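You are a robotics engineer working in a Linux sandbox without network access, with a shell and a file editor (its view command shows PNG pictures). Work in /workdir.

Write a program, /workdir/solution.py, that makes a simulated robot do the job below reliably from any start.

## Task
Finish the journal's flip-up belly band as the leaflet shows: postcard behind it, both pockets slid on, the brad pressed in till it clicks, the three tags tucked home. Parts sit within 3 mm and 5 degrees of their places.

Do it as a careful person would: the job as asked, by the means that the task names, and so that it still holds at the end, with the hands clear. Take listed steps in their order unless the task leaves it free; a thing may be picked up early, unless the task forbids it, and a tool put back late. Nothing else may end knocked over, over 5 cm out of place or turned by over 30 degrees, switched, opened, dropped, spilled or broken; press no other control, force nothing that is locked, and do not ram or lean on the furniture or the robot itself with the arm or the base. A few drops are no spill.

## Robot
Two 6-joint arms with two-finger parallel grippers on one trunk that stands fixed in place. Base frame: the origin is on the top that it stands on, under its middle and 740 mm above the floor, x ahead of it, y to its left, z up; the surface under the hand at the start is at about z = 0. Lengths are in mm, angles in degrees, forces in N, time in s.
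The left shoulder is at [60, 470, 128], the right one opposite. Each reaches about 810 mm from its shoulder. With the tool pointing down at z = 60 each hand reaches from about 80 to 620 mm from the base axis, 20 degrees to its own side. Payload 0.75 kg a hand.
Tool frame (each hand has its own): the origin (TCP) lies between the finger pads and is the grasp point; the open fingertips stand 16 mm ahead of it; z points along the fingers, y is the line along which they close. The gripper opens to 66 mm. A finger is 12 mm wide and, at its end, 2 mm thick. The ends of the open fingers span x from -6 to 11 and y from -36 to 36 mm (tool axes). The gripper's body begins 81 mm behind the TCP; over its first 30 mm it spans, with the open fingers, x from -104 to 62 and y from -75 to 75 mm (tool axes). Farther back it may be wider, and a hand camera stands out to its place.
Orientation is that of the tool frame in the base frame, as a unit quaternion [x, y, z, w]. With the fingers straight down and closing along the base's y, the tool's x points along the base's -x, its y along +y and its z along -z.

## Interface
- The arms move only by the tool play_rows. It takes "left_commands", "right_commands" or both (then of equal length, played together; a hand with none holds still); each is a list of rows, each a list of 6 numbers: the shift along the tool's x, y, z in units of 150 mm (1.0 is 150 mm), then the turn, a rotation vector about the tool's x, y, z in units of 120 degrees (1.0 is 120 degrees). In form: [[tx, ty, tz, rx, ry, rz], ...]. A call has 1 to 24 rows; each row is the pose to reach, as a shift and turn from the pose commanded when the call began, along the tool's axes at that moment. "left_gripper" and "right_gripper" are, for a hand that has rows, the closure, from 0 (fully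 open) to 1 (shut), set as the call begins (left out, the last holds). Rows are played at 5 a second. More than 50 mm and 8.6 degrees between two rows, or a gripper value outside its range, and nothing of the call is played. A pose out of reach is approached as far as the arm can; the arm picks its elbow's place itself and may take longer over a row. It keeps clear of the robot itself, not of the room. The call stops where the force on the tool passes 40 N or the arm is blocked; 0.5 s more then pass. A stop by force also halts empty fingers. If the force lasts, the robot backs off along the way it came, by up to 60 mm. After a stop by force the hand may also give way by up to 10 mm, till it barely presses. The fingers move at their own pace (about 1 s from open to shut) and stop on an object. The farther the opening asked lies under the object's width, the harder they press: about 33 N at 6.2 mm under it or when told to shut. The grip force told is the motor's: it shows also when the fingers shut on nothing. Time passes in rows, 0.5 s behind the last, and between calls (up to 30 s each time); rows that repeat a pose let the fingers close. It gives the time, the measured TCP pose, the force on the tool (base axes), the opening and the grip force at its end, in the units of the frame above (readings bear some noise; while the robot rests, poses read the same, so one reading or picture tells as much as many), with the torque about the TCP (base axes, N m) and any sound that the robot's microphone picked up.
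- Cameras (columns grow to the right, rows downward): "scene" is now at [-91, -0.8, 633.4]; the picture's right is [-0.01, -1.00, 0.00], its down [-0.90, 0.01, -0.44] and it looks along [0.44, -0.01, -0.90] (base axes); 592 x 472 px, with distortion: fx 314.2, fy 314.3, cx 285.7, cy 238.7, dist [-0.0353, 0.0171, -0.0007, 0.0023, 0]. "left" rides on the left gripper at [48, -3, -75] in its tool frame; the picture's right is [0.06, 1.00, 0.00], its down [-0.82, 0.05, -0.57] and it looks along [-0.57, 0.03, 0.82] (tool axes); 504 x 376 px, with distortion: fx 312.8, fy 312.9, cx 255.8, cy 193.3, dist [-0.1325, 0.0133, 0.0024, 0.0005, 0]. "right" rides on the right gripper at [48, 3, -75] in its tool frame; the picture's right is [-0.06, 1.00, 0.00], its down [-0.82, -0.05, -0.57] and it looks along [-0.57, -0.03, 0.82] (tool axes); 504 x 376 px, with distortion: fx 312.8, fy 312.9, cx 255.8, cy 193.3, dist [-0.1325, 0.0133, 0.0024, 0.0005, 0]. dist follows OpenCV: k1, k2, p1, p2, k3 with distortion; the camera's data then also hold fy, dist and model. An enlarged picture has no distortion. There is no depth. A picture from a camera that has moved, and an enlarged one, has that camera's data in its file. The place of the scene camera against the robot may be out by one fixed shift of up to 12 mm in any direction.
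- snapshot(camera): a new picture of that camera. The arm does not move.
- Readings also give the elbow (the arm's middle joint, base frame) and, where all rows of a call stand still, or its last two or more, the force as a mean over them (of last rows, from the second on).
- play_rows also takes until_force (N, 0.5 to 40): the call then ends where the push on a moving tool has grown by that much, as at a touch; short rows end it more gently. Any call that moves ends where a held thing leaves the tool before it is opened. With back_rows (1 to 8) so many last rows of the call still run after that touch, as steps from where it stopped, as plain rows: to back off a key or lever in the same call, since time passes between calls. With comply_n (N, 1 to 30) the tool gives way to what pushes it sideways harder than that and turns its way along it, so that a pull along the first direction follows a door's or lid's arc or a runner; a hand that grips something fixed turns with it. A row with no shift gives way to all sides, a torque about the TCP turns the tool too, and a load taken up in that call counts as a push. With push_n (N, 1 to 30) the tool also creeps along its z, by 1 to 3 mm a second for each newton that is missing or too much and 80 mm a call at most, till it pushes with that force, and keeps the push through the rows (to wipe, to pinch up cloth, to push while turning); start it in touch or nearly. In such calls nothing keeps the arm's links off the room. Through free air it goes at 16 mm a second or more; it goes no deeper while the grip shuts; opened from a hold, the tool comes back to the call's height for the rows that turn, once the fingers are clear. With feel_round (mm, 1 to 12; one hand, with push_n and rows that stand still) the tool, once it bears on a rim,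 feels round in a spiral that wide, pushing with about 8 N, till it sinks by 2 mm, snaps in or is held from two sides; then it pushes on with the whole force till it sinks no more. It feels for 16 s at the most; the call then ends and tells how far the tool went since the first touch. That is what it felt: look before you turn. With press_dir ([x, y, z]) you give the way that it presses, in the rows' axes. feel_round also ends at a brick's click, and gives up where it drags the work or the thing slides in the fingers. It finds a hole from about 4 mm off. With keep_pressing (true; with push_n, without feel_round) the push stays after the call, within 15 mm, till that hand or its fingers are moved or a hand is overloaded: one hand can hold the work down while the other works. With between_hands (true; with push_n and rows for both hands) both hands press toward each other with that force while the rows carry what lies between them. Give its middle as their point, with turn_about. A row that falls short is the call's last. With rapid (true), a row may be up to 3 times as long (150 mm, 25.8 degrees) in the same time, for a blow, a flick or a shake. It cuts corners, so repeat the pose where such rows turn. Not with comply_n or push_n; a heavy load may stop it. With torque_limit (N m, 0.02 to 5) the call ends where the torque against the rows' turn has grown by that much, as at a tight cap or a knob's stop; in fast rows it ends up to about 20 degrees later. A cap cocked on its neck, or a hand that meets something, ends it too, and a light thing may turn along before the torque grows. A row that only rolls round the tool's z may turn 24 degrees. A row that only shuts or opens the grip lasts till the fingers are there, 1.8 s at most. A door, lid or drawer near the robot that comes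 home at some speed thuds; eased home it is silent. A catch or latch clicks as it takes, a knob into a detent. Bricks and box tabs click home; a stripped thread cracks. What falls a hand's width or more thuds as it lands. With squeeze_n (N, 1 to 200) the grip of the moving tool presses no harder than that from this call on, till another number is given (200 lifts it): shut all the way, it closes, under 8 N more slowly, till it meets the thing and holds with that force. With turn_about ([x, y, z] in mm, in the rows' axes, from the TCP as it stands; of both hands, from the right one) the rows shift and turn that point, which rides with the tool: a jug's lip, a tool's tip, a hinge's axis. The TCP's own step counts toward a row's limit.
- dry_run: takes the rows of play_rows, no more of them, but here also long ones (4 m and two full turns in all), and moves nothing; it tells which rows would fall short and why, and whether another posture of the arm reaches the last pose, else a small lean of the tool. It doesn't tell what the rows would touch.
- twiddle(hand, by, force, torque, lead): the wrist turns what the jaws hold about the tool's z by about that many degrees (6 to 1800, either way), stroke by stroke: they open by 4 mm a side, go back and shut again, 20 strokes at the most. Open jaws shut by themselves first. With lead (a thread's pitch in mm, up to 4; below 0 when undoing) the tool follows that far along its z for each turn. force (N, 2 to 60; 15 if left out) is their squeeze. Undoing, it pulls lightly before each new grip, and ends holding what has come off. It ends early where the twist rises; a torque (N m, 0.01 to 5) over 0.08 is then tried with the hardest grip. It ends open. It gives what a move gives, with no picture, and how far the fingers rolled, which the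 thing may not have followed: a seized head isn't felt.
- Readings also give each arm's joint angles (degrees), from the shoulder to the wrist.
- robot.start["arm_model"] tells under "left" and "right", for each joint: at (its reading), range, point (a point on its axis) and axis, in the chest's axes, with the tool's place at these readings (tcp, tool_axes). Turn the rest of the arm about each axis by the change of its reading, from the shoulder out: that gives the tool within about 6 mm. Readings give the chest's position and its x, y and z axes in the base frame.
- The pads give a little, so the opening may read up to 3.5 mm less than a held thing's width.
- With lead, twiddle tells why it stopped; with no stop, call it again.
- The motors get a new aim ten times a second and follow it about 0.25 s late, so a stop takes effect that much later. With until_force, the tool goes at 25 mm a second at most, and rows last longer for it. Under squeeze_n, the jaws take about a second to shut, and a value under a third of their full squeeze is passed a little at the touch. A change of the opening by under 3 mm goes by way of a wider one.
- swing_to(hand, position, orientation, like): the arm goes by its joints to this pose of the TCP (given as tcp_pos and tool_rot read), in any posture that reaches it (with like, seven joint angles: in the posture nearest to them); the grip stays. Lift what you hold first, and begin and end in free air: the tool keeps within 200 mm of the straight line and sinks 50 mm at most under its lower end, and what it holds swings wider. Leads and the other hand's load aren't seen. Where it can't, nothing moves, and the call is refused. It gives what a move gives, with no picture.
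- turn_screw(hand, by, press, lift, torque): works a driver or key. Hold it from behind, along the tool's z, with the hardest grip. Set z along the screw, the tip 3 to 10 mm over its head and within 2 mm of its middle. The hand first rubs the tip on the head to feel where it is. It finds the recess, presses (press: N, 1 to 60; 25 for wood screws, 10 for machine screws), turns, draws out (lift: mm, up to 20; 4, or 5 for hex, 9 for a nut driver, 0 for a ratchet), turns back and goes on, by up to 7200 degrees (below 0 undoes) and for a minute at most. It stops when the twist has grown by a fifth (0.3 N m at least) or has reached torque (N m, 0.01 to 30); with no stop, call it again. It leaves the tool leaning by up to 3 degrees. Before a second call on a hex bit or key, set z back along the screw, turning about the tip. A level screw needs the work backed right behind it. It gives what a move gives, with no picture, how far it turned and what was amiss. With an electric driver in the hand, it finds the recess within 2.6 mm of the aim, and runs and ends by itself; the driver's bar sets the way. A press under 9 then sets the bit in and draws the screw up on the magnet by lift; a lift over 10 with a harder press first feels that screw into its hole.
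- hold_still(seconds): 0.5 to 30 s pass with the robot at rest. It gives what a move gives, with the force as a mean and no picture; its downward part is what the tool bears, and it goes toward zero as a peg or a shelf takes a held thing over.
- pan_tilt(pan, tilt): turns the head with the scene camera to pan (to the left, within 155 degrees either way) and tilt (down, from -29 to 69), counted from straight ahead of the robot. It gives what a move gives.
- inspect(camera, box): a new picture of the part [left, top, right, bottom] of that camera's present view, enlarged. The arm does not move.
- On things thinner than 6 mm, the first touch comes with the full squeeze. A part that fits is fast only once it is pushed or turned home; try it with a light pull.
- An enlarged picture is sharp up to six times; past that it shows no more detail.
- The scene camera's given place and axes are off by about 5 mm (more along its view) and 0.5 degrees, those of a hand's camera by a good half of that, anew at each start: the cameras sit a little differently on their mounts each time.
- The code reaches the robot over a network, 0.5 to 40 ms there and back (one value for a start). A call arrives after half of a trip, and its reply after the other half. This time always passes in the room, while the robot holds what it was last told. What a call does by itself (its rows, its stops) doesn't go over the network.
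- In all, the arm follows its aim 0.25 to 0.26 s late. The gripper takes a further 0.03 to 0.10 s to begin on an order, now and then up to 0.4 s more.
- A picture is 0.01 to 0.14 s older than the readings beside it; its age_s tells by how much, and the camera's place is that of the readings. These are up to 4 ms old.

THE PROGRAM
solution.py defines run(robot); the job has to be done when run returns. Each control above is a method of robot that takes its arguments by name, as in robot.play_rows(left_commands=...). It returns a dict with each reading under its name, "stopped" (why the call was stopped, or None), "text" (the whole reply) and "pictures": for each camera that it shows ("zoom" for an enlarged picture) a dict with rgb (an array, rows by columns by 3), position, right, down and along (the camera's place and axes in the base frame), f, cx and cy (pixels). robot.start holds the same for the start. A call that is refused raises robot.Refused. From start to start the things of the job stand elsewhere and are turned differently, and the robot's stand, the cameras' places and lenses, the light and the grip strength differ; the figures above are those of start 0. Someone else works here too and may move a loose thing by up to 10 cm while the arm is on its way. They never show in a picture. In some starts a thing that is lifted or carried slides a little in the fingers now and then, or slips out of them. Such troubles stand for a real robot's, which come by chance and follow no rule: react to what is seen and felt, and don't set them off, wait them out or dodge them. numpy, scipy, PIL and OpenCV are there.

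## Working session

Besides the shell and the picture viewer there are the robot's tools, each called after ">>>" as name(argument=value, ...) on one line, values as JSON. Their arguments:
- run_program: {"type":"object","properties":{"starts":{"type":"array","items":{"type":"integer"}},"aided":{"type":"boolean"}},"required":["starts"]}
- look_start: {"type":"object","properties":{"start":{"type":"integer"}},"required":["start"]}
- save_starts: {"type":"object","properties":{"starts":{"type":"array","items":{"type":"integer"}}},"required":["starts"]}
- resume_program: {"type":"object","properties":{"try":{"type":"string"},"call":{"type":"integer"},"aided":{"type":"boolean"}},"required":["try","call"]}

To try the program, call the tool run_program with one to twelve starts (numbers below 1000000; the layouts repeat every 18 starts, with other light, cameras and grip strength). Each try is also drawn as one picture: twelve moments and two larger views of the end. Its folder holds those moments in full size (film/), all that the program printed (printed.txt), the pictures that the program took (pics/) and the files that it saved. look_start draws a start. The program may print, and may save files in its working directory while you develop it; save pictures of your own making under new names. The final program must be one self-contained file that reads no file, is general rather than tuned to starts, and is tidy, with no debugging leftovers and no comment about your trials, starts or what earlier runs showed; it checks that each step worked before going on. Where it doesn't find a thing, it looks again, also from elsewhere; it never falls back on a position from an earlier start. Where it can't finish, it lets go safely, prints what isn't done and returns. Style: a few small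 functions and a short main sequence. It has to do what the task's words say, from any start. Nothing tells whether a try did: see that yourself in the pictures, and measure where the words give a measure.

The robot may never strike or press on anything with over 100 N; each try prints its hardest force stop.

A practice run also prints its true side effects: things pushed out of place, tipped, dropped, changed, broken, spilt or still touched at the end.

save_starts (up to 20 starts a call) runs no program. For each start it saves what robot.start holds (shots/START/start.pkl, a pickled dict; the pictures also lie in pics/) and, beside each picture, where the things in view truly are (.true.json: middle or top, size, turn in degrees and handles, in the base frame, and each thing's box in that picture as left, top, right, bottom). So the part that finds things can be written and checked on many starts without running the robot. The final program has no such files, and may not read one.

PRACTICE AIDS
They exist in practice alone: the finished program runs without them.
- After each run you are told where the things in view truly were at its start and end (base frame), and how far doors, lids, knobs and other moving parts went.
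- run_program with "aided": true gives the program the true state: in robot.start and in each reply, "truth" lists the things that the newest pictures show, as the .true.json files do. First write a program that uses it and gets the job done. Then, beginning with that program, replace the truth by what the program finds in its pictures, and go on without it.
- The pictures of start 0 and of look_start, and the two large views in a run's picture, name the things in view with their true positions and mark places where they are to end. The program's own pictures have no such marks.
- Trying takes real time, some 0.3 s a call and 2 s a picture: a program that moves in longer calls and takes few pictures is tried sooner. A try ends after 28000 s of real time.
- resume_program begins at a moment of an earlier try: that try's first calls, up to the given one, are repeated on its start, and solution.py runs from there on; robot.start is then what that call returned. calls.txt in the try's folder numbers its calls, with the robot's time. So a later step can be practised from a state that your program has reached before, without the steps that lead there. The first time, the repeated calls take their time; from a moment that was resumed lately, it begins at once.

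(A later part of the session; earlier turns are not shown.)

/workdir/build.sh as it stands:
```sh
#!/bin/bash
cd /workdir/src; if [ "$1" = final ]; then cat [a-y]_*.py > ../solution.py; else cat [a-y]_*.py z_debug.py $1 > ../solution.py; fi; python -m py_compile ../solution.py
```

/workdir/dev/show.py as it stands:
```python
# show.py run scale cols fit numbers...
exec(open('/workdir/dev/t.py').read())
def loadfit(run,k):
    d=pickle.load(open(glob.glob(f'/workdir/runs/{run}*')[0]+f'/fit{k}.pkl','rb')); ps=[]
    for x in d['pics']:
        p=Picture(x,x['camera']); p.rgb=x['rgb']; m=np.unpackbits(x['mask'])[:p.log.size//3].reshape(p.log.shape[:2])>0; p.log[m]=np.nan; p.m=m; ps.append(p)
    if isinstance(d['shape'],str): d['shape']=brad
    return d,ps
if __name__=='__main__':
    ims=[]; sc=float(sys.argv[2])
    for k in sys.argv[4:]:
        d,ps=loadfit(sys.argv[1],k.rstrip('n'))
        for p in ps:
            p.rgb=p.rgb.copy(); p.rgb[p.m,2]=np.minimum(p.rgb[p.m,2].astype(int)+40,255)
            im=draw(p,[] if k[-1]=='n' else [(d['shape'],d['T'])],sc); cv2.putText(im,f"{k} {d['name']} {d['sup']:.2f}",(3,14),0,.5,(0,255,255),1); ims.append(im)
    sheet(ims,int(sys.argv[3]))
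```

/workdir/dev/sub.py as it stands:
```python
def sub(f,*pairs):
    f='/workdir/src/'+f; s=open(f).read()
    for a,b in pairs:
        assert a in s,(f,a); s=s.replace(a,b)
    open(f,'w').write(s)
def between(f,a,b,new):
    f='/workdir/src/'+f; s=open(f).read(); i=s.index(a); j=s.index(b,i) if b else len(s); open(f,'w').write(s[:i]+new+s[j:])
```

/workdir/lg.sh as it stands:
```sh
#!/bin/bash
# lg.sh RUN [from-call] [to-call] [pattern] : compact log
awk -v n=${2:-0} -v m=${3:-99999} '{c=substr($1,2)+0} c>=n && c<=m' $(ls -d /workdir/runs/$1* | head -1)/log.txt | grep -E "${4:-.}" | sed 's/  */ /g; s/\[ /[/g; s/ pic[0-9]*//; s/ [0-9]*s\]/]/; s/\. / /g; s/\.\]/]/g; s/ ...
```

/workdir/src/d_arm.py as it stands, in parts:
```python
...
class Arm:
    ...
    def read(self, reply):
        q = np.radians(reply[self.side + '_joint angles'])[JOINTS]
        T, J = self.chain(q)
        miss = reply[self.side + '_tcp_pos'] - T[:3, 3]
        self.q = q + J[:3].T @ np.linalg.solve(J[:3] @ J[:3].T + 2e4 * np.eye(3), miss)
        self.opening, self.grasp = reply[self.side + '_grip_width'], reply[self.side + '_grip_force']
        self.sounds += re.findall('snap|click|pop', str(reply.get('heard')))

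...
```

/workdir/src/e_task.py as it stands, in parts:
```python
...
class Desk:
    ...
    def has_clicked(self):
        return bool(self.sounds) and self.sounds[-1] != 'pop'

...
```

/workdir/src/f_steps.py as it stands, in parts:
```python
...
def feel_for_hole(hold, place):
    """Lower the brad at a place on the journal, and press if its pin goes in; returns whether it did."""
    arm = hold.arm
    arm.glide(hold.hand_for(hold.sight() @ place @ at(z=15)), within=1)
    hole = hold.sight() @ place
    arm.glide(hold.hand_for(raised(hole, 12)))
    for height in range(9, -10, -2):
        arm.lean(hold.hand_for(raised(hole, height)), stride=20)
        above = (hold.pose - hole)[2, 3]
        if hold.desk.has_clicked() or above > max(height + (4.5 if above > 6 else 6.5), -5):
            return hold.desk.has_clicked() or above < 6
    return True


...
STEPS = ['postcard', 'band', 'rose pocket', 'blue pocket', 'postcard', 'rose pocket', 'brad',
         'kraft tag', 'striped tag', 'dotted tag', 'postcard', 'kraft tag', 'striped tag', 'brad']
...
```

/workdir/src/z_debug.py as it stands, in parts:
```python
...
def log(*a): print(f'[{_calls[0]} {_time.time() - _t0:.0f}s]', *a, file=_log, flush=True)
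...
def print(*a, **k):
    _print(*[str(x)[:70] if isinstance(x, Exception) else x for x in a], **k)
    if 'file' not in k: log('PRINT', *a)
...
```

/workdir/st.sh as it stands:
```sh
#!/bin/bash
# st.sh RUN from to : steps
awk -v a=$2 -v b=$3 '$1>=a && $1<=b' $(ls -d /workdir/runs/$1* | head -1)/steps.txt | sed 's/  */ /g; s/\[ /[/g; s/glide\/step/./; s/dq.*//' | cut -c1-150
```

```bash
cd /workdir; cat > /tmp/e.py <<'E'
exec(open('/workdir/dev/sub.py').read())
sub('f_steps.py',('''        if hold.desk.has_clicked() or above > max(height + (4.5 if above > 6 else 6.5), -5):
            return hold.desk.has_clicked() or above < 6
    return True
''','''        if hold.desk.has_clicked() or above > height + 5.5:
            break
    return hold.desk.has_clicked() or above < 6
'''))
E
python /tmp/e.py; cat > src/x3.py <<'E'

DROPS = ['brad'] * 3; STEPS = ['postcard', 'band', 'rose pocket', 'blue pocket', 'brad']
_a2 = attempt
def attempt(*a): return _a2(*a) or _a2(*a)
E
./build.sh x3.py
```

```text
(no output)
```

>>> run_program(starts=[16,2,8,12], aided=true)

```text
start 16: the program ran to its end; ended at 995 s after 782 calls; force stops 0; side effects: none; picture: runs/049_start16/film.png
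truly, at the start (base frame, mm): open journal middle [225.0, 76.0, 14.0], turned -106.0 degrees; fern postcard middle [178.0, -186.0, 20.0], turned -87.0 degrees; rose pocket middle [338.0, -147.0, 20.0], turned -87.0 degrees; blue pocket middle [258.0, -151.0, 20.0], turned -87.0 degrees; kraft button tag middle [358.0, -251.0, 20.0], turned -87.0 degrees; striped button tag middle [300.0, -254.0, 20.0], turned -87.0 degrees; dotted button tag middle [244.0, -256.0, 20.0], turned -84.0 degrees; brass brad middle [220.0, -297.0, 19.0], turned -138.0 degrees; belly band middle [322.0, -13.0, 132.0], turned to 97.0 degrees (shut 0.0, open 150.0); belly band leaflet middle [514.0, 260.0, 133.0], turned -87.0 degrees; ephemera board middle [262.0, -211.0, 10.0], turned -87.0 degrees
truly, at the end (base frame, mm): open journal middle [248.0, 72.0, 14.0], turned -106.0 degrees; fern postcard middle [236.0, 13.0, 27.0], turned -107.0 degrees; rose pocket middle [279.0, 0.0, 29.0], turned -105.0 degrees; blue pocket middle [193.0, 25.0, 29.0], turned -106.0 degrees; kraft button tag middle [362.0, -254.0, 20.0], turned -85.0 degrees; striped button tag middle [304.0, -260.0, 20.0], turned -85.0 degrees; dotted button tag middle [248.0, -264.0, 20.0], turned -82.0 degrees; brass brad middle [133.0, -84.0, 11.0], turned -26.0 degrees; pink toddler t-shirt middle [288.0, 555.0, 23.0]; ephemera board middle [264.0, -218.0, 10.0], turned -85.0 degrees; belly band leaflet middle [514.0, 260.0, 133.0], turned -87.0 degrees
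truly, parts that move: belly band turns from 0 (shut) to 150 (open) degrees: 97 at the start, -0 to 98 on the way, -0 at the end
DROP brad at 0.47
the fingers do not get down to the brad
the right hand has met something
the right hand has met something
the right hand has met something
the right arm was stopped (out of reach)
the right arm was stopped (out of reach)
the right arm was stopped (out of reach)
the right arm was stopped (out of reach)
the brad is not to be seen
the brad is not to be seen
the brad is not to be seen
Not done: brad
END fern 0.0,-0.3,0,-1; rose 0.7,-0.4,0,1; blue 0.3,0.1,0,0; brass -; kraft -; striped -; dotted - calls 781

start 2: the program ran to its end; ended at 1123 s after 952 calls; force stops 0; side effects: none; picture: runs/049_start2/film.png
truly, at the start (base frame, mm): open journal middle [214.0, 77.0, 14.0], turned -106.0 degrees; fern postcard middle [168.0, -175.0, 20.0], turned -90.0 degrees; rose pocket middle [330.0, -145.0, 20.0], turned -90.0 degrees; blue pocket middle [250.0, -145.0, 20.0], turned -90.0 degrees; kraft button tag middle [344.0, -250.0, 20.0], turned -90.0 degrees; striped button tag middle [286.0, -250.0, 20.0], turned -90.0 degrees; dotted button tag middle [228.0, -250.0, 20.0], turned -90.0 degrees; brass brad middle [157.0, -275.0, 20.0], turned -90.0 degrees; belly band middle [309.0, -14.0, 132.0], turned to 97.0 degrees (shut 0.0, open 150.0); ephemera board middle [250.0, -205.0, 10.0], turned -90.0 degrees; belly band leaflet middle [522.0, 237.0, 133.0], turned -88.0 degrees
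truly, at the end (base frame, mm): open journal middle [259.0, 62.0, 14.0], turned -106.0 degrees; fern postcard middle [246.0, 4.0, 27.0], turned -106.0 degrees; rose pocket middle [290.0, -9.0, 29.0], turned -106.0 degrees; blue pocket middle [202.0, 16.0, 29.0], turned -108.0 degrees; kraft button tag middle [348.0, -256.0, 20.0], turned -86.0 degrees; striped button tag middle [290.0, -260.0, 20.0], turned -86.0 degrees; dotted button tag middle [233.0, -264.0, 20.0], turned -86.0 degrees; brass brad middle [152.0, 31.0, 29.0], turned -70.0 degrees; pink toddler t-shirt middle [288.0, 556.0, 23.0]; ephemera board middle [252.0, -218.0, 10.0], turned -86.0 degrees; belly band leaflet middle [522.0, 237.0, 133.0], turned -88.0 degrees
truly, parts that move: belly band turns from 0 (shut) to 150 (open) degrees: 97 at the start, -0 to 100.2 on the way, -0 at the end
DROP brad at 0.42
DROP brad at 0.18
DROP brad at 0.36
the fingers do not get down to the brad
the right hand has met something
the right hand has met something
the brad has not clicked in
the brad is not to be seen
The belly band is finished.
END fern -0.7,-1.5,0,0; rose -0.3,-0.6,0,0; blue -0.1,-2.1,0,-2; brass -0.7,-0.3,0,0; kraft -; striped -; dotted - calls 951

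start 8: the program ran to its end; ended at 493 s after 485 calls; force stops 0; side effects: none; picture: runs/049_start8/film.png
truly, at the start (base frame, mm): open journal middle [247.0, 94.0, 14.0], turned -61.0 degrees; fern postcard middle [181.0, -182.0, 20.0], turned -88.0 degrees; rose pocket middle [341.0, -146.0, 20.0], turned -88.0 degrees; blue pocket middle [261.0, -149.0, 20.0], turned -88.0 degrees; kraft button tag middle [359.0, -251.0, 20.0], turned -88.0 degrees; striped button tag middle [301.0, -253.0, 20.0], turned -88.0 degrees; dotted button tag middle [243.0, -255.0, 20.0], turned -88.0 degrees; brass brad middle [173.0, -282.0, 20.0], turned -88.0 degrees; belly band middle [378.0, 98.0, 132.0], turned to 97.0 degrees (shut 0.0, open 150.0); ephemera board middle [264.0, -209.0, 10.0], turned -88.0 degrees; belly band leaflet middle [525.0, 260.0, 133.0], turned -90.0 degrees
truly, at the end (base frame, mm): open journal middle [247.0, 95.0, 14.0], turned -61.0 degrees; fern postcard middle [300.0, 69.0, 27.0], turned -62.0 degrees; rose pocket middle [341.0, -146.0, 20.0], turned -88.0 degrees; blue pocket middle [261.0, -149.0, 20.0], turned -88.0 degrees; kraft button tag middle [359.0, -251.0, 20.0], turned -88.0 degrees; striped button tag middle [301.0, -253.0, 20.0], turned -88.0 degrees; dotted button tag middle [243.0, -255.0, 20.0], turned -88.0 degrees; brass brad middle [173.0, -282.0, 20.0], turned -88.0 degrees; pink toddler t-shirt middle [288.0, 555.0, 23.0]; ephemera board middle [264.0, -209.0, 10.0], turned -88.0 degrees; belly band middle [380.0, 100.0, 131.0], turned to 98.3 degrees (shut 0.0, open 150.0); belly band leaflet middle [525.0, 260.0, 133.0], turned -90.0 degrees
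truly, parts that move: belly band turns from 0 (shut) to 150 (open) degrees: 97 at the start, 97 to 98.3 on the way, 98.3 at the end
the right hand has met something
the right hand has met something
the right hand has met something
the right hand has met something
the right hand has met something
the right hand has met something
the right hand has met something
the right hand has met something
the right hand has met something
the right hand has met something
the right hand has met something
the right hand has met something
Not done: postcard, band, rose pocket, blue pocket, brad
END fern -; rose -; blue -; brass -; kraft -; striped -; dotted - calls 484

start 12: the program ran to its end; ended at 606 s after 630 calls; force stops 0; side effects: none; picture: runs/049_start12/film.png
truly, at the start (base frame, mm): open journal middle [284.0, 76.0, 14.0], turned -93.0 degrees; fern postcard middle [231.0, -145.0, 20.0], turned -94.0 degrees; rose pocket middle [395.0, -127.0, 20.0], turned -94.0 degrees; blue pocket middle [315.0, -122.0, 20.0], turned -94.0 degrees; kraft button tag middle [401.0, -233.0, 20.0], turned -94.0 degrees; striped button tag middle [344.0, -229.0, 20.0], turned -94.0 degrees; dotted button tag middle [286.0, -225.0, 20.0], turned -94.0 degrees; brass brad middle [213.0, -244.0, 20.0], turned -94.0 degrees; belly band middle [397.0, 10.0, 132.0], turned to 97.0 degrees (shut 0.0, open 150.0); ephemera board middle [311.0, -181.0, 10.0], turned -94.0 degrees; belly band leaflet middle [537.0, 211.0, 133.0], turned -85.0 degrees
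truly, at the end (base frame, mm): open journal middle [285.0, 77.0, 14.0], turned -93.0 degrees; fern postcard middle [298.0, 20.0, 27.0], turned -96.0 degrees; rose pocket middle [395.0, -127.0, 20.0], turned -94.0 degrees; blue pocket middle [315.0, -122.0, 20.0], turned -94.0 degrees; kraft button tag middle [401.0, -233.0, 20.0], turned -94.0 degrees; striped button tag middle [344.0, -229.0, 20.0], turned -94.0 degrees; dotted button tag middle [286.0, -225.0, 20.0], turned -94.0 degrees; brass brad middle [213.0, -244.0, 20.0], turned -94.0 degrees; pink toddler t-shirt middle [338.0, 555.0, 23.0]; ephemera board middle [311.0, -181.0, 10.0], turned -94.0 degrees; belly band leaflet middle [537.0, 211.0, 133.0], turned -85.0 degrees
truly, parts that move: belly band turns from 0 (shut) to 150 (open) degrees: 97 at the start, 97 to 99.4 on the way, 99.4 at the end
the right hand has met something
the right hand has met something
the right hand has met something
the right hand has met something
the right hand has met something
the right hand has met something
the right hand has met something
the right hand has met something
the right hand has met something
the right hand has met something
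the right hand has met something
the right hand has met something
Not done: postcard, band, rose pocket, blue pocket, brad
END fern -3.8,11.0,0,-3 BAD; rose -; blue -; brass -; kraft -; striped -; dotted - calls 629
```

```bash
cd /workdir; for s in 8 12; do n=$(grep -m1 "PRINT" runs/049_start$s/log.txt | sed 's/\[\([0-9]*\) .*/\1/'); ./lg.sh 049_start$s 0 $((n+45)) 'postcard|PRINT|NOTE|CHECK' | grep -v "^\[0" | cut -c1-125 | tail -22; ./st.sh 049_start$s $((n-9)) $((n+2)); done
```

```text
[118] true fern postcard [280.0, 50.0, 27.0] -63.0 0 [22.0, 33.0]
[118] fit42 check postcard sup 0.97 at [284.3 54.3 21.2 -62.9 -0.2 1.1] d [0 -0.4 1.8 -2.3 -0.5 -0 ]
[119] rel postcard [-0.3 0.6 5.8 -0.2 -1.8 0 ] slide_home
[125] true fern postcard [280.0, 51.0, 27.0] -63.0 0 [22.0, 33.0]
[125] fit44 check postcard sup 0.96 at [284.3 54.7 21.4 -62.9 -0.4 1.2] d [-0.1 -0.3 1.7 -2.1 -0.9 -0.2]
[126] rel postcard [-0.1 -0.7 6.2 -0.6 -2 0.4] slide_home
[133] true fern postcard [281.0, 52.0, 27.0] -63.0 0 [22.0, 33.0]
[133] fit46 check postcard sup 0.96 at [284.6 55.7 21.3 -63.2 -0.2 1.2] d [-0.3 -0.5 1.6 -1.8 -1.1 -0.6]
[134] rel postcard [0.8 -0.2 7.1 -0.5 -2.1 0.2] slide_home
[136] PRINT the right hand has met something
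[137] true fern postcard [281.0, 54.0, 27.0] -63.0 0 [22.0, 33.0]
[137] fit48 check postcard sup 0.89 at [284.9 57.6 21.4 -63.6 -0.2 1.5] d [-0.4 -0.6 1.7 -1.9 -1.4 -0.7]
[144] true fern postcard [280.0, 52.0, 27.0] -64.0 0 [22.0, 33.0]
[151] fit51 observe postcard sup 0.44 at [284.2 48.3 33.1 -65.2 -2.3 -0.5] d [-0.2 1.6 4.3 -0.6 0.5 -3.4]
[151] fit52 observe postcard sup 0.77 at [284.6 56.3 20.9 -64.4 0 -1.1] d [0.2 9.6 -7.8 1.2 2 -2.6]
[151] fit53 observe postcard sup 0.80 at [284.6 56.3 20.9 -64.4 -0.1 -0.5] d [-0.1 0 -0.1 0.1 -0.6 -0 ]
[151] LOOK postcard [-7.6 4.5 -0.7 -3.1 -0.3 -0.4]
[153] fit54 observe postcard sup 0.79 at [284.8 56.2 21.4 -64.5 -0.3 -0.6] d [0.2 -0 0.5 -0.2 -0 -0 ]
[155] PRINT the right hand has met something
[167] fit57 observe postcard sup 0.83 at [284.7 56.2 21 -64.4 0.4 -1.2] d [0 -0.3 -0.2 0.2 0.9 0.1]
[167] LOOK postcard [-7.3 4.4 -0.9 -3 0.2 -1.1]
[169] fit58 observe postcard sup 0.72 at [284.8 56.3 21 -64.5 -0.1 -0.7] d [0.1 0.1 0.1 -0.3 -0.6 -0.1]
127 r . at [265.4 92.5 26.3 118.3 -24.7 -0.4] w 13.9 g 16 F [1.4 1.5 8.2] err [-0.1 0.3 2.2] 
128 r . at [265.4 92.8 26.1 118.5 -25.9 -0.4] w 13.9 g 16 F [-1.3 -1.7 9.5] err [-0.4 0.6 4.3] 
129 r . at [265.6 92.9 26.2 118.5 -25.9 -0.4] w 13.9 g 16 F [-4.1 -6.6 8.2] err [-0.2 0.7 4.4] 
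130 r . at [265.6 93.1 26.3 118.5 -25.8 -0.5] w 13.9 g 16 F [-2.1 -4.1 9.5] err [-0.1 0.9 4.4] 
131 r . at [265.7 93.2 26.2 118.5 -25.7 -0.6] w 13.9 g 16 F [-4.2 -7.1 7.6] err [-0. 1. 4.4] 
132 r . at [265.8 93.3 26.2 118.4 -25.7 -0.5] w 13.9 g 16 F [-1.8 -3.2 10.2] err [0. 1.1 4.3] 
135 r . at [266.3 94.1 26.2 118.6 -26.6 -0.5] w 13.9 g 16 F [0.1 -0.9 7.1] err [0.7 0.4 2.6] 
136 r . at [266.4 95.4 26.2 118.6 -28. -0.5] w 13.9 g 16 F [0.6 -1.6 13.4] err [1.1 1.4 5.3] 
138 r release/grip at [269.7 97. 26.6 118.7 -28.7 -1.4] w 27.2 g 0 F [4.6 6.7 11.6]
[204] true fern postcard [291.0, 23.0, 27.0] -95.0 0 [22.0, 33.0]
[204] fit60 check postcard sup 0.94 at [293.9 29.1 20.9 -94.4 -0.5 0.8] d [-1 -0.2 1.5 -2.3 -0.4 -1 ]
[205] rel postcard [-0.5 -3.6 6 -1.5 -1.8 0.8] slide_home
[212] true fern postcard [293.0, 24.0, 27.0] -94.0 0 [22.0, 33.0]
[212] fit62 check postcard sup 0.89 at [295.9 30.7 20.8 -94.1 -0.4 0.7] d [-0.9 -0.1 1.7 -2.4 -0.4 -1.2]
[213] rel postcard [-2.2 -3.7 5.6 -1.8 -1.7 1.2] slide_home
[226] true fern postcard [295.0, 18.0, 27.0] -96.0 0 [22.0, 33.0]
[229] fit67 observe postcard sup 0.20 at [286.4 16.8 29.7 -95.7 0.9 -0.8] d [-2.4 -7 4.9 0.2 0.7 -2.3]
[229] fit68 observe postcard sup 0.90 at [299.3 23.7 20.7 -96.1 -0.7 -0.2] d [10.5 -0 -4 -1.4 0.3 -2.7]
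[229] fit69 observe postcard sup 0.90 at [299.3 23.8 20.7 -96.1 -0.7 -0.2] d [0 0 -0 0 -0 -0]
[229] LOOK postcard [-3.3 8.9 -0.1 -3 -0.7 -0.1]
[231] fit70 observe postcard sup 0.90 at [299 23.8 20.9 -96 -0.7 -0.1] d [-0.3 0 0.2 0 -0.1 0 ]
[233] PRINT the right hand has met something
[245] fit73 observe postcard sup 0.92 at [299.5 24.2 20.8 -96 -0.5 -0.1] d [0.4 0.5 -0.5 0.2 -0.1 0.1]
[245] LOOK postcard [-3.8 9.3 -0.7 -2.9 -0.5 -0 ]
[247] fit74 observe postcard sup 0.85 at [298.9 24 20.8 -96 -0.5 0 ] d [-0.6 -0.2 0.1 -0 -0.1 -0 ]
[250] PRINT the right hand has met something
[262] fit77 observe postcard sup 0.91 at [299.7 24.1 20.6 -96.1 -0.5 -0 ] d [0.3 -0.3 -0.1 -0.1 -0.1 -0 ]
[262] LOOK postcard [-3.5 9.6 -0.8 -3 -0.5 0 ]
[264] fit78 observe postcard sup 0.90 at [299.2 24.2 20.9 -96.1 -0.5 -0.2] d [-0.5 0 0.3 0 0.2 0 ]
[272] PRINT the right hand has met something
[277] true fern postcard [306.0, 18.0, 27.0] -98.0 0 [22.0, 33.0]
224 r hop/move at [305.9 49.4 61.5 87.5 -14.8 0.3] w 65.9 g 0 F [-3.2 -6.4 -0.2]
225 r hop/move at [305.5 52.1 62.1 87.7 -15.3 0. ] w 65.9 g 0 F [1.1 1.6 -1.2]
227 r hop/move at [307.6 47. 65.4 87.7 -14. 0.1] w 65.9 g 0 F [-0.1 -0.3 -2.9]
228 r hop/move at [295.4 45.6 65.6 86.6 -13.8 0.3] w 65.9 g 0 F [4.6 6.8 0.5]
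230 r take/move at [306.7 54.6 28.2 84.4 -12.3 0.2] w 65.9 g 0 F [-2.6 -4.9 0.6]
232 r take/grip at [307.8 55.3 28.3 84.4 -12.6 0.1] w 28.2 g 0 F [-1.6 -3.1 0.3]
233 r . at [309.4 54.8 26.9 84.4 -12.6 -0.2] w 28.2 g 0 F [1.5 5.3 0.8] err [3.1 -3.1 -3.8] 
234 r clear_hands/grip at [310.2 54.2 26.8 84.4 -12.6 -0.2] w 65.9 g 0 F [0.8 2.6 0.3]
235 r park/move at [314. 48.3 61.2 84.6 -11.2 -0.3] w 65.9 g 0 F [0.5 -1. -1.2]
```

```bash
cd /workdir; ./lg.sh 049_start8 40 120 'postcard|PRINT|NOTE|CHECK|journal' | cut -c1-125 | tail -42; ./st.sh 049_start8 86 118; echo; ./st.sh 049_start8 152 158
```

```text
[44] fit19 sight_journal sup 0.99 at [231.1 87.7 1.1 -63.7 3.5 -4.8] d [-3.1 -1.3 1.1 1.1 5.8 1.8]
[44] fit20 sight_journal sup 0.99 at [231.1 87.7 1.1 -63.7 3.5 -4.8] d [-0 -0 0 -0 -0 0]
[47] fit21 sight_journal sup 0.91 at [250.6 97.5 0.4 -61.4 0.4 0 ] d [0.1 0.4 0.5 0.4 0.2 -0 ]
[47] fit22 sight_journal sup 0.91 at [250.6 97.5 0.4 -61.4 0.4 0 ] d [-0 -0 0 0 -0 0]
[50] fit23 sight_journal sup 0.94 at [250.2 97.2 -0.2 -61.4 -0 -0.3] d [-0.4 0 -0.1 -0.1 0.2 -0.1]
[50] fit24 sight_journal sup 0.95 at [250.2 97.2 -0.2 -61.4 -0 -0.3] d [0 -0 -0 -0 -0 0]
[53] fit25 look_for journal sup 0.93 at [250.5 97.2 -0 -61.4 -0 -0 ] d [-0 0 -0 -0 0 -0]
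[53] CHECKPOINT right
[55] fit26 look_for journal sup 0.93 at [250.5 97.2 -0 -61.4 -0 -0 ] d [-0 -0 -0 -0 0 -0]
[57] fit27 look_for postcard sup 0.96 at [184.9 -178.4 14.4 -88 -0.1 -0.3] d [0.2 -0.1 -0.4 -0.1 0 -0 ]
[61] fit29 observe postcard sup 0.94 at [183.1 -177.5 12.4 -88.2 0.5 0.1] d [-1.8 1 -2 0.6 -0.4 -0.2]
[63] fit30 observe postcard sup 0.93 at [182.8 -177.7 13.1 -88.4 0.5 0.3] d [-0.3 -0.2 0.7 -0 -0.2 -0.2]
[80] true fern postcard [181.0, -184.0, 44.0] -88.0 0 [38.0, 49.0]
[80] fit31 check postcard sup 0.93 at [183.2 -179.8 37.1 -88.7 0.5 1.6] d [-0.4 -0.1 0.2 0.3 -0.9 -0.3]
[82] true fern postcard [279.0, 44.0, 51.0] -61.0 1 [45.0, 58.0]
[82] fit32 check postcard sup 0.95 at [283.4 47.6 45.3 -61 -1.1 0.1] d [0.2 0.3 0.4 -1 -0.4 0.4]
[83] fit33 observe journal sup 0.97 at [250.9 97.5 -0.2 -61.5 0.2 0.2] d [0.4 0.4 -0.1 0.3 -0.1 -0.1]
[83] rel postcard [-0.8 -0.1 23.7 0.4 -1.3 -0.1] lay_postcard
[90] true fern postcard [280.0, 44.0, 32.0] -61.0 1 [26.0, 38.0]
[90] fit34 check postcard sup 0.94 at [283.4 47.6 26 -61.5 0.6 0.2] d [0.1 -0 -0 0.2 0.2 -0 ]
[91] true fern postcard [280.0, 44.0, 32.0] -61.0 1 [26.0, 39.0]
[91] fit35 observe journal sup 0.94 at [250.8 99.2 -1.4 -61.9 0.6 0.6] d [-0.1 1.7 -1.3 0.5 -0.2 -0.5]
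[91] rel postcard [0.6 -0.2 6 0.4 -0 -0.4] slide_home
[97] true fern postcard [279.0, 45.0, 27.0] -62.0 0 [22.0, 33.0]
[97] fit36 check postcard sup 0.96 at [282.9 48.6 21.5 -62.2 -0.3 1.2] d [-0.2 0 0.6 -0.5 -0.9 -0.3]
[98] fit37 observe journal sup 0.94 at [250.6 100.8 -2.3 -61.9 0.9 0.6] d [-0.2 1.6 -0.9 0.3 0.1 0.1]
[98] rel postcard [0.9 -0.9 2.7 -0.3 -1.1 0.6] slide_home
[104] true fern postcard [279.0, 47.0, 27.0] -62.0 0 [22.0, 33.0]
[104] fit38 check postcard sup 0.95 at [283.3 50.8 21.2 -62.1 -0.1 1 ] d [0 -0.4 1.1 -1 -0.9 -0.3]
[105] fit39 observe journal sup 0.93 at [251 102.5 -3.7 -62.4 1.2 1 ] d [0.4 1.7 -1.4 0.5 -0.2 -0.6]
[105] rel postcard [0.3 0.2 4.1 0.3 -1.3 0 ] slide_home
[111] true fern postcard [279.0, 48.0, 27.0] -62.0 0 [22.0, 33.0]
[111] fit40 check postcard sup 0.93 at [283.5 51.8 21.5 -62.5 -0.3 1 ] d [0.1 -0.2 1.2 -1.5 -0.6 -0.1]
[112] fit41 observe journal sup 0.90 at [251.2 104.5 -4.7 -62.7 1.6 1.3] d [0.3 1.9 -1 0.4 -0.1 -0.3]
[112] rel postcard [0.8 0.1 5.7 0.2 -1.9 -0.3] slide_home
[118] true fern postcard [280.0, 50.0, 27.0] -63.0 0 [22.0, 33.0]
[118] fit42 check postcard sup 0.97 at [284.3 54.3 21.2 -62.9 -0.2 1.1] d [0 -0.4 1.8 -2.3 -0.5 -0 ]
[119] fit43 observe journal sup 0.92 at [251.9 105.6 -5 -62.6 1.6 1.1] d [0.7 1.2 -0.3 -0 0.2 0.1]
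[119] rel postcard [-0.3 0.6 5.8 -0.2 -1.8 0 ] slide_home
86 r . at [263.9 84.2 37.2 118.2 -15.7 0.7] w 13.8 g 15 F [3.2 7.6 0.3] err [-0.2 0.3 1.2] 
87 r . at [264. 83.3 29.7 118.5 -15.9 0.5] w 13.8 g 16 F [2. 4.9 -0.2] err [-0.2 -0.5 -1.6] 
88 r . at [264.1 83.3 29.9 118.5 -15.9 0.5] w 13.8 g 16 F [-1.6 -2.1 -1.4] err [-0.1 -0.4 -1.5] 
89 r . at [263.7 84.3 31.8 118.3 -16.1 0.5] w 13.8 g 16 F [-1.9 -4.2 -1.5] err [-0.5 0.6 0.5] 
92 r . at [264. 84.6 29.5 118.1 -16.2 0.4] w 13.8 g 16 F [0.3 2.9 0.9] err [0.2 -0.1 0.5] 
93 r . at [264.2 85.1 27.7 117.7 -16.3 0.3] w 13.8 g 16 F [1. 2.6 2.6] err [0.3 -0.1 1.4] 
94 r . at [264.1 85. 27.1 117.8 -16. 0. ] w 13.8 g 16 F [0.5 1. -0.5] err [0.3 -0.2 0.9] 
95 r . at [263.6 85.2 27.1 117.8 -16. 0.1] w 13.8 g 16 F [1. 0.7 0.7] err [-0.2 0.1 0.9] 
96 r . at [263.6 85.3 26.8 118. -16.1 0.1] w 13.8 g 16 F [2.2 3.2 8.3] err [-0.2 0.2 0.6] 
99 r . at [263.7 86. 27.3 117.9 -17.1 0.6] w 13.8 g 16 F [-2.7 -5.7 -0.2] err [-0.1 -0.4 2. ] 
100 r . at [263.7 86.3 27.4 117.8 -17.2 0.7] w 13.8 g 16 F [-2.2 -3.5 1.3] err [-0.1 -0.1 2.1] 
101 r . at [263.9 86.4 27.3 117.8 -17.3 0.6] w 13.8 g 16 F [-2.1 -2.8 1.2] err [0.1 -0. 2. ] 
102 r . at [263.9 86.5 27.2 117.8 -17.3 0.6] w 13.8 g 16 F [-1. -2.7 0.8] err [0.1 0.1 1.9] 
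103 r . at [263.9 87.7 26.5 118.2 -17.6 0.5] w 13.8 g 16 F [-2.9 -6.2 2. ] err [0.1 1.3 1.1] 
106 r . at [264.2 88.6 26.8 118. -19.2 0.5] w 13.8 g 16 F [4.7 8.3 0.3] err [0.3 0.6 3.1] 
107 r . at [264.3 88.8 26.6 117.9 -19.3 0.4] w 13.8 g 16 F [-1.3 -2.8 4.5] err [0.4 0.8 2.9] 
108 r . at [264.3 89. 26.6 117.7 -19.2 0.3] w 13.8 g 16 F [-1.6 -2.7 8.1] err [0.4 1. 2.8] 
109 r . at [264.4 88.9 26.6 117.7 -19.1 0.3] w 13.8 g 16 F [-1.1 -1.5 6.5] err [0.5 1. 2.8] 
110 r . at [264.2 88.9 26.6 117.8 -19.1 0.4] w 13.8 g 16 F [-3.4 -5.3 3.7] err [0.3 0.9 2.8] 
113 r . at [265. 91.5 26.4 118.2 -21. -0.4] w 13.8 g 16 F [0.7 3.5 -0.1] err [1. 1.8 3.7] 
114 r . at [265.4 91.5 26.3 117.9 -21.2 -0.3] w 13.8 g 16 F [0.9 1.3 1.4] err [1.4 1.8 3.7] 
115 r . at [265.4 91.9 26.3 117.9 -21.4 -0.4] w 13.8 g 16 F [3.5 3.2 10.1] err [1.4 2.2 3.7] 
116 r . at [265.3 91.7 26.2 117.8 -21.4 -0.4] w 13.8 g 16 F [0.1 -0.3 7.1] err [1.3 2. 3.6] 
117 r . at [265.3 91.7 26.2 117.8 -21.4 -0.4] w 13.8 g 16 F [0.5 0.1 9.1] err [1.3 2. 3.6] 

152 r take/move at [269.1 89.4 39. 115.5 -14.5 0.5] w 65.9 g 0 F [-1.8 -2.3 1.1]
154 r take/grip at [268. 89.6 36.7 115.4 -14.5 0.9] w 28.0 g 0 F [-0.4 0.8 1.3]
155 r . at [268.4 90.7 29.5 115.3 -14.2 1.1] w 28.0 g 0 F [-3.2 -7.5 -1.4] err [0.5 -1.2 -6.8] 
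156 r clear_hands/grip at [268.4 91.1 29.4 115.3 -14.2 1. ] w 65.9 g 0 F [-1.4 -5.5 0.3]
157 r park/move at [269.5 90.1 67.1 115.5 -13.5 1.3] w 65.9 g 0 F [2.3 3.7 -1. ]
```

```bash
cd /workdir; python - <<'E'
import glob,re,numpy as np
np.set_printoptions(precision=2,suppress=True,linewidth=200)
for f in sorted(glob.glob('runs/041*/steps.txt')+glob.glob('runs/049*/steps.txt')):
    B=[];first=[];prev=''
    for l in open(f):
        if 'bias' in l:
            B.append(np.array(l.split('bias [')[1].split(']')[0].split(),float))
            if 'bias' not in prev and '/move' in prev or 'grip' in prev: first.append(np.linalg.norm(np.array(l.split('err [')[1].split(']')[0].split(),float)))
        if not l.startswith(' '): prev=l
    B=np.array(B); print(f.split('/')[1],len(B),'median',np.median(B,0),'5%',np.percentile(B,5,0),'95%',np.percentile(B,95,0),'first err',np.percentile(first,[50,90,100]))
E
```

```text
041_start0 291 median [-0.08  0.14 -0.16  0.42 -0.04 -0.28] 5% [-0.21 -0.09 -0.4   0.04 -0.32 -0.65] 95% [ 0.11  0.57  0.08  0.78  0.17 -0.01] first err [1.76 2.96 5.26]
041_start1 230 median [-0.11 -0.12  0.06  0.44 -0.25 -0.29] 5% [-0.26 -0.34 -0.15  0.09 -0.43 -0.53] 95% [-0.01  0.59  0.25  0.74  0.03 -0.08] first err [1.44 2.84 3.74]
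041_start16 174 median [-0.07 -0.13  0.04  0.95 -0.3  -0.37] 5% [-0.25 -0.52 -0.19  0.26 -0.6  -1.15] 95% [ 0.    0.42  0.37  1.15  0.03 -0.18] first err [1.88 3.32 4.99]
041_start5 464 median [-0.01  0.    0.28  0.85 -0.38 -0.6 ] 5% [-0.19 -0.56 -0.09  0.26 -0.69 -0.94] 95% [ 0.17  0.43  0.61  1.15  0.06 -0.11] first err [2.29 3.9  6.17]
041_start7 111 median [ 0.07 -0.13  0.    0.57 -0.3  -0.23] 5% [-0.1  -0.5  -0.13  0.14 -0.45 -0.47] 95% [ 0.15  0.1   0.15  0.88 -0.   -0.12] first err [2.14 3.37 3.68]
041_start9 254 median [-0.07 -0.01 -0.1   0.52 -0.12 -0.4 ] 5% [-0.19 -0.27 -0.3   0.16 -0.26 -0.65] 95% [ 0.04  0.39  0.17  0.82  0.08 -0.07] first err [1.6  2.76 3.35]
049_start12 263 median [-0.01  0.5   0.13  0.48 -0.09 -0.25] 5% [-0.4   0.04 -0.08  0.05 -0.3  -0.57] 95% [0.08 1.15 0.35 0.66 0.09 0.02] first err [2.76 6.19 7.85]
049_start16 152 median [-0.08 -0.1  -0.08  0.97  0.03 -0.4 ] 5% [-0.18 -0.48 -0.34  0.24 -0.16 -0.64] 95% [ 0.27  0.37  0.38  1.15  0.41 -0.14] first err [2.12 4.29 9.35]
049_start2 285 median [-0.12 -0.1  -0.01  0.68 -0.05 -0.33] 5% [-0.22 -0.46 -0.33  0.33 -0.29 -0.71] 95% [ 0.04  0.23  0.25  1.01  0.37 -0.06] first err [ 1.72  4.23 10.47]
049_start8 175 median [ 0.02  0.12  0.6   0.59 -0.36 -0.29] 5% [-0.11 -0.2   0.01  0.26 -0.59 -0.42] 95% [ 0.13  0.82  0.83  0.71 -0.12 -0.07] first err [2.   7.3  9.56]
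```

```bash
cd /workdir; python dev/show.py 049_start8 1.3 2 33 35 41; ./lg.sh 049_start12 80 215 'observe journal|rel' | head -20
```

```text
[80] fit33 observe journal sup 0.98 at [287.6 81.3 -0.6 -93.1 -0 0 ] d [-0.6 0.3 -0.7 -0 -0 0.1]
[80] rel postcard [0.1 1 20.7 0 -0.3 -1.3] lay_postcard
[87] fit35 observe journal sup 0.93 at [288.7 82.7 -2.3 -93.3 0.4 0.2] d [1 1.4 -1.6 0.4 -0.2 -0.2]
[87] rel postcard [1.6 -1.8 6.3 0.1 -0.1 -0 ] slide_home
[95] fit37 observe journal sup 0.97 at [289.5 84.4 -3.3 -93.7 0.7 0.7] d [0.8 1.7 -1.1 0.3 -0.5 -0.5]
[95] rel postcard [-0.1 -0.2 3.1 0.3 -1.1 -1.1] slide_home
[107] fit38 observe journal sup 0.97 at [287.9 81.1 -0.5 -93.1 -0 0 ] d [-1.6 -3.2 2.8 -0.7 0.7 0.6]
[126] fit42 observe journal sup 0.98 at [288.5 83.3 -2.3 -93.6 0.4 0.6] d [0.5 2.2 -1.8 0.4 -0.6 -0.5]
[126] rel postcard [-0.2 -0.7 2.3 -0.8 -0.8 -1.2] slide_home
[138] fit43 observe journal sup 0.98 at [288 81.2 -0.4 -93 -0 0 ] d [-0.5 -2.1 1.9 -0.4 0.6 0.5]
[155] fit47 observe journal sup 0.98 at [288.1 83.1 -2.1 -93.3 0.4 0.2] d [0.1 1.8 -1.7 0.4 -0.3 -0.3]
[155] rel postcard [0.5 -2.7 1.9 -0.5 -0.9 -1 ] slide_home
[162] fit49 observe journal sup 0.97 at [289.5 84.4 -3 -93.6 0.7 0.6] d [1.4 1.4 -0.9 0.2 -0.4 -0.3]
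[162] rel postcard [0.7 -1.3 3.4 0.1 -1.3 -0.7] slide_home
[169] fit51 observe journal sup 0.98 at [290.6 85.3 -4 -93.8 1 0.6] d [1.1 0.9 -1.1 0.3 -0 -0.2]
[169] rel postcard [0.4 -0.9 4.1 0 -1.3 -1.2] slide_home
[176] fit53 observe journal sup 0.95 at [291.6 86.5 -4.6 -93.9 1.2 0.8] d [1 1.1 -0.5 0.2 -0.1 -0.1]
[176] rel postcard [0.2 -0.9 5.1 -0.4 -1.5 -0.9] slide_home
[183] fit55 observe journal sup 0.98 at [292.6 87.2 -5 -93.7 1.3 0.5] d [1 0.7 -0.5 0.1 0.2 0.1]
[183] rel postcard [-1.3 -0.8 5.5 -0.4 -1.8 -0.5] slide_home
```

View /workdir/pics/a.png

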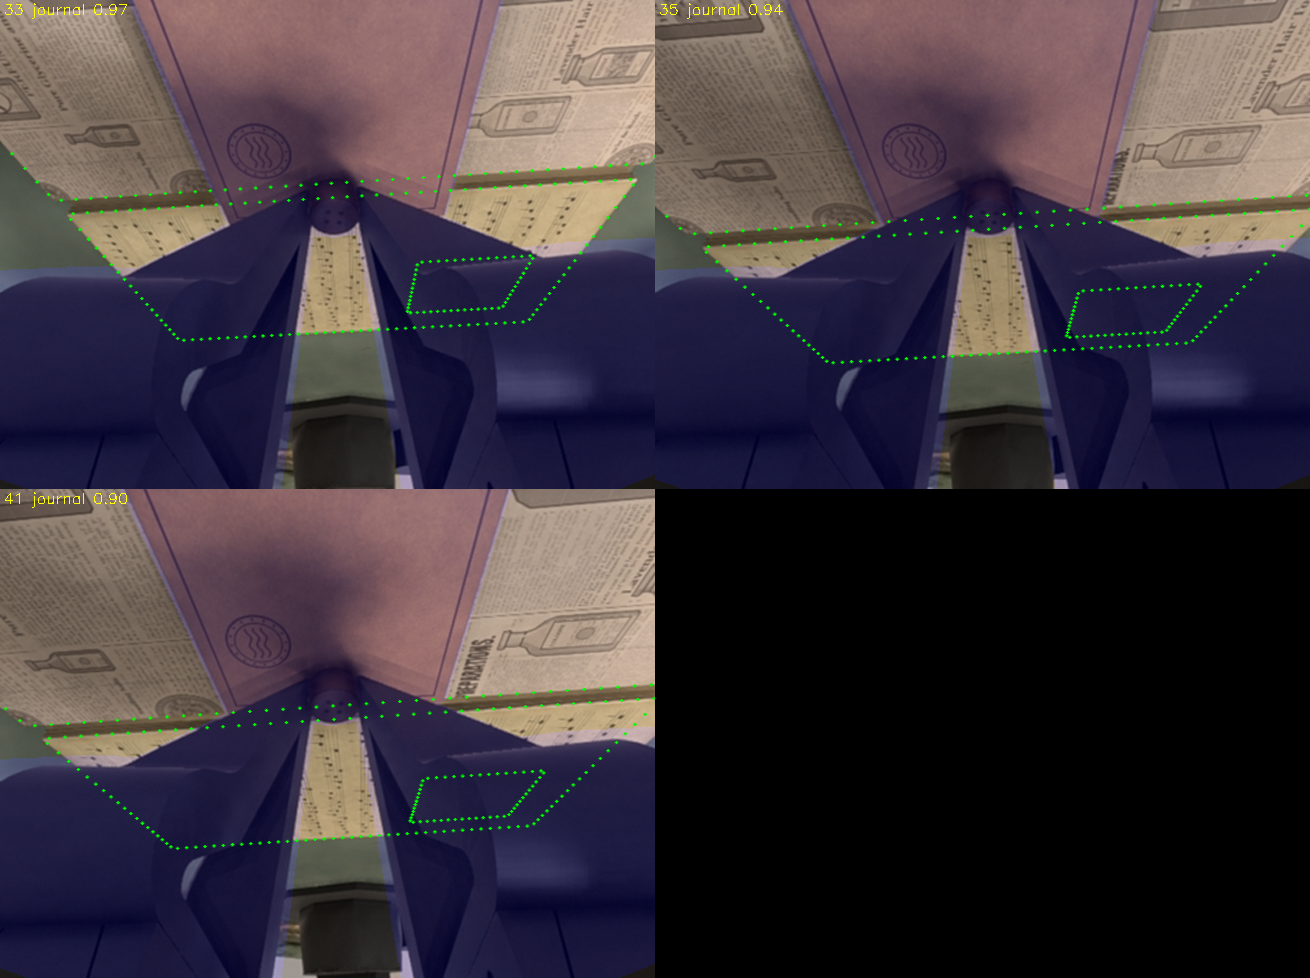

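```bash
cd /workdir; cat > dev/jz.py <<'E'
import glob,re,sys,numpy as np,collections
for f in sorted(x for r in sys.argv[1:] for x in glob.glob(f'/workdir/runs/{r}*/log.txt')):
    S=collections.OrderedDict(); last=None
    for l in open(f):
        if 'observe journal' in l: last=np.array(l.split('at [')[1].split(']')[0].split(),float)
        if ' rel ' in l and last is not None and 'tag' not in l:
            k=l.split(' rel ')[1].split()[0]+'/'+l.split()[-1][:5]; S.setdefault(k,[]).append((last[2],np.hypot(*last[4:])))
    print(f.split('/')[3],'; '.join(f"{k} n{len(v)} z{min(x[0] for x in v):.1f}..{max(x[0] for x in v):.1f} t{max(x[1] for x in v):.1f}" for k,v in S.items()))
E
python dev/jz.py 041 049_start2 049_start16
```

```text
041_start0 postcard/lay_p n1 z-0.4..-0.4 t0.3; postcard/slide n6 z-1.8..-0.9 t0.8; rose/threa n3 z-0.9..0.2 t0.8; rose/slide n6 z-1.1..-0.2 t1.0; blue/threa n3 z-0.9..0.2 t0.8; blue/slide n4 z-0.8..-0.3 t0.8; brad/press n2 z0.4..0.5 t0.2
041_start1 postcard/lay_p n1 z-0.2..-0.2 t0.3; postcard/slide n2 z0.1..0.1 t0.2; rose/threa n3 z-1.7..-0.3 t1.1; rose/slide n6 z-1.9..-0.1 t1.1; blue/threa n3 z-1.7..-0.2 t0.9; blue/slide n4 z-1.6..0.0 t1.1; brad/press n2 z0.0..0.2 t0.6
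041_start16 postcard/lay_p n1 z0.6..0.6 t0.3; postcard/slide n6 z-0.7..0.8 t0.8; rose/threa n3 z-1.3..-0.2 t0.9; rose/slide n6 z-1.1..0.5 t1.1; blue/threa n3 z-1.6..-0.4 t1.1; blue/slide n4 z-1.2..0.2 t1.1
041_start5 postcard/lay_p n1 z-0.1..-0.1 t0.0; postcard/slide n11 z-2.4..-0.9 t0.9; rose/threa n4 z-1.4..-0.0 t1.3; rose/slide n7 z-0.9..0.1 t1.1; blue/threa n3 z-1.1..-0.2 t1.1; blue/slide n4 z-1.4..0.3 t1.3; brad/press n4 z-0.1..0.5 t0.9
041_start7 postcard/lay_p n1 z0.9..0.9 t0.3; postcard/slide n4 z-0.4..0.5 t0.8; rose/threa n3 z-1.5..-0.8 t1.2; rose/slide n6 z-1.4..0.8 t1.3; blue/threa n3 z-1.5..-0.9 t1.2; blue/slide n5 z-1.4..-0.0 t1.3
041_start9 postcard/lay_p n1 z-0.2..-0.2 t0.3; postcard/slide n5 z-1.3..0.1 t0.4; rose/threa n3 z-2.8..-0.8 t2.4; rose/slide n6 z-2.8..-0.5 t2.5; blue/threa n3 z-2.7..-0.9 t2.4; blue/slide n3 z-3.1..-0.6 t2.3; brad/press n2 z-0.8..0.0 t0.6
049_start16 postcard/lay_p n1 z0.4..0.4 t0.3; postcard/slide n2 z-0.5..-0.5 t0.5; rose/threa n3 z-1.2..-0.4 t1.1; rose/slide n6 z-1.3..0.2 t1.0; blue/threa n3 z-1.3..-0.4 t0.9; blue/slide n4 z-1.1..0.1 t1.0
049_start2 postcard/lay_p n1 z-0.1..-0.1 t0.3; postcard/slide n10 z-2.7..-0.9 t1.0; rose/threa n3 z-1.2..-0.2 t1.0; rose/slide n6 z-1.4..-0.1 t1.1; blue/threa n3 z-1.4..0.0 t1.0; blue/slide n4 z-1.6..-0.3 t1.1; brad/feel_ n4 z-0.1..0.6 t1.2
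```

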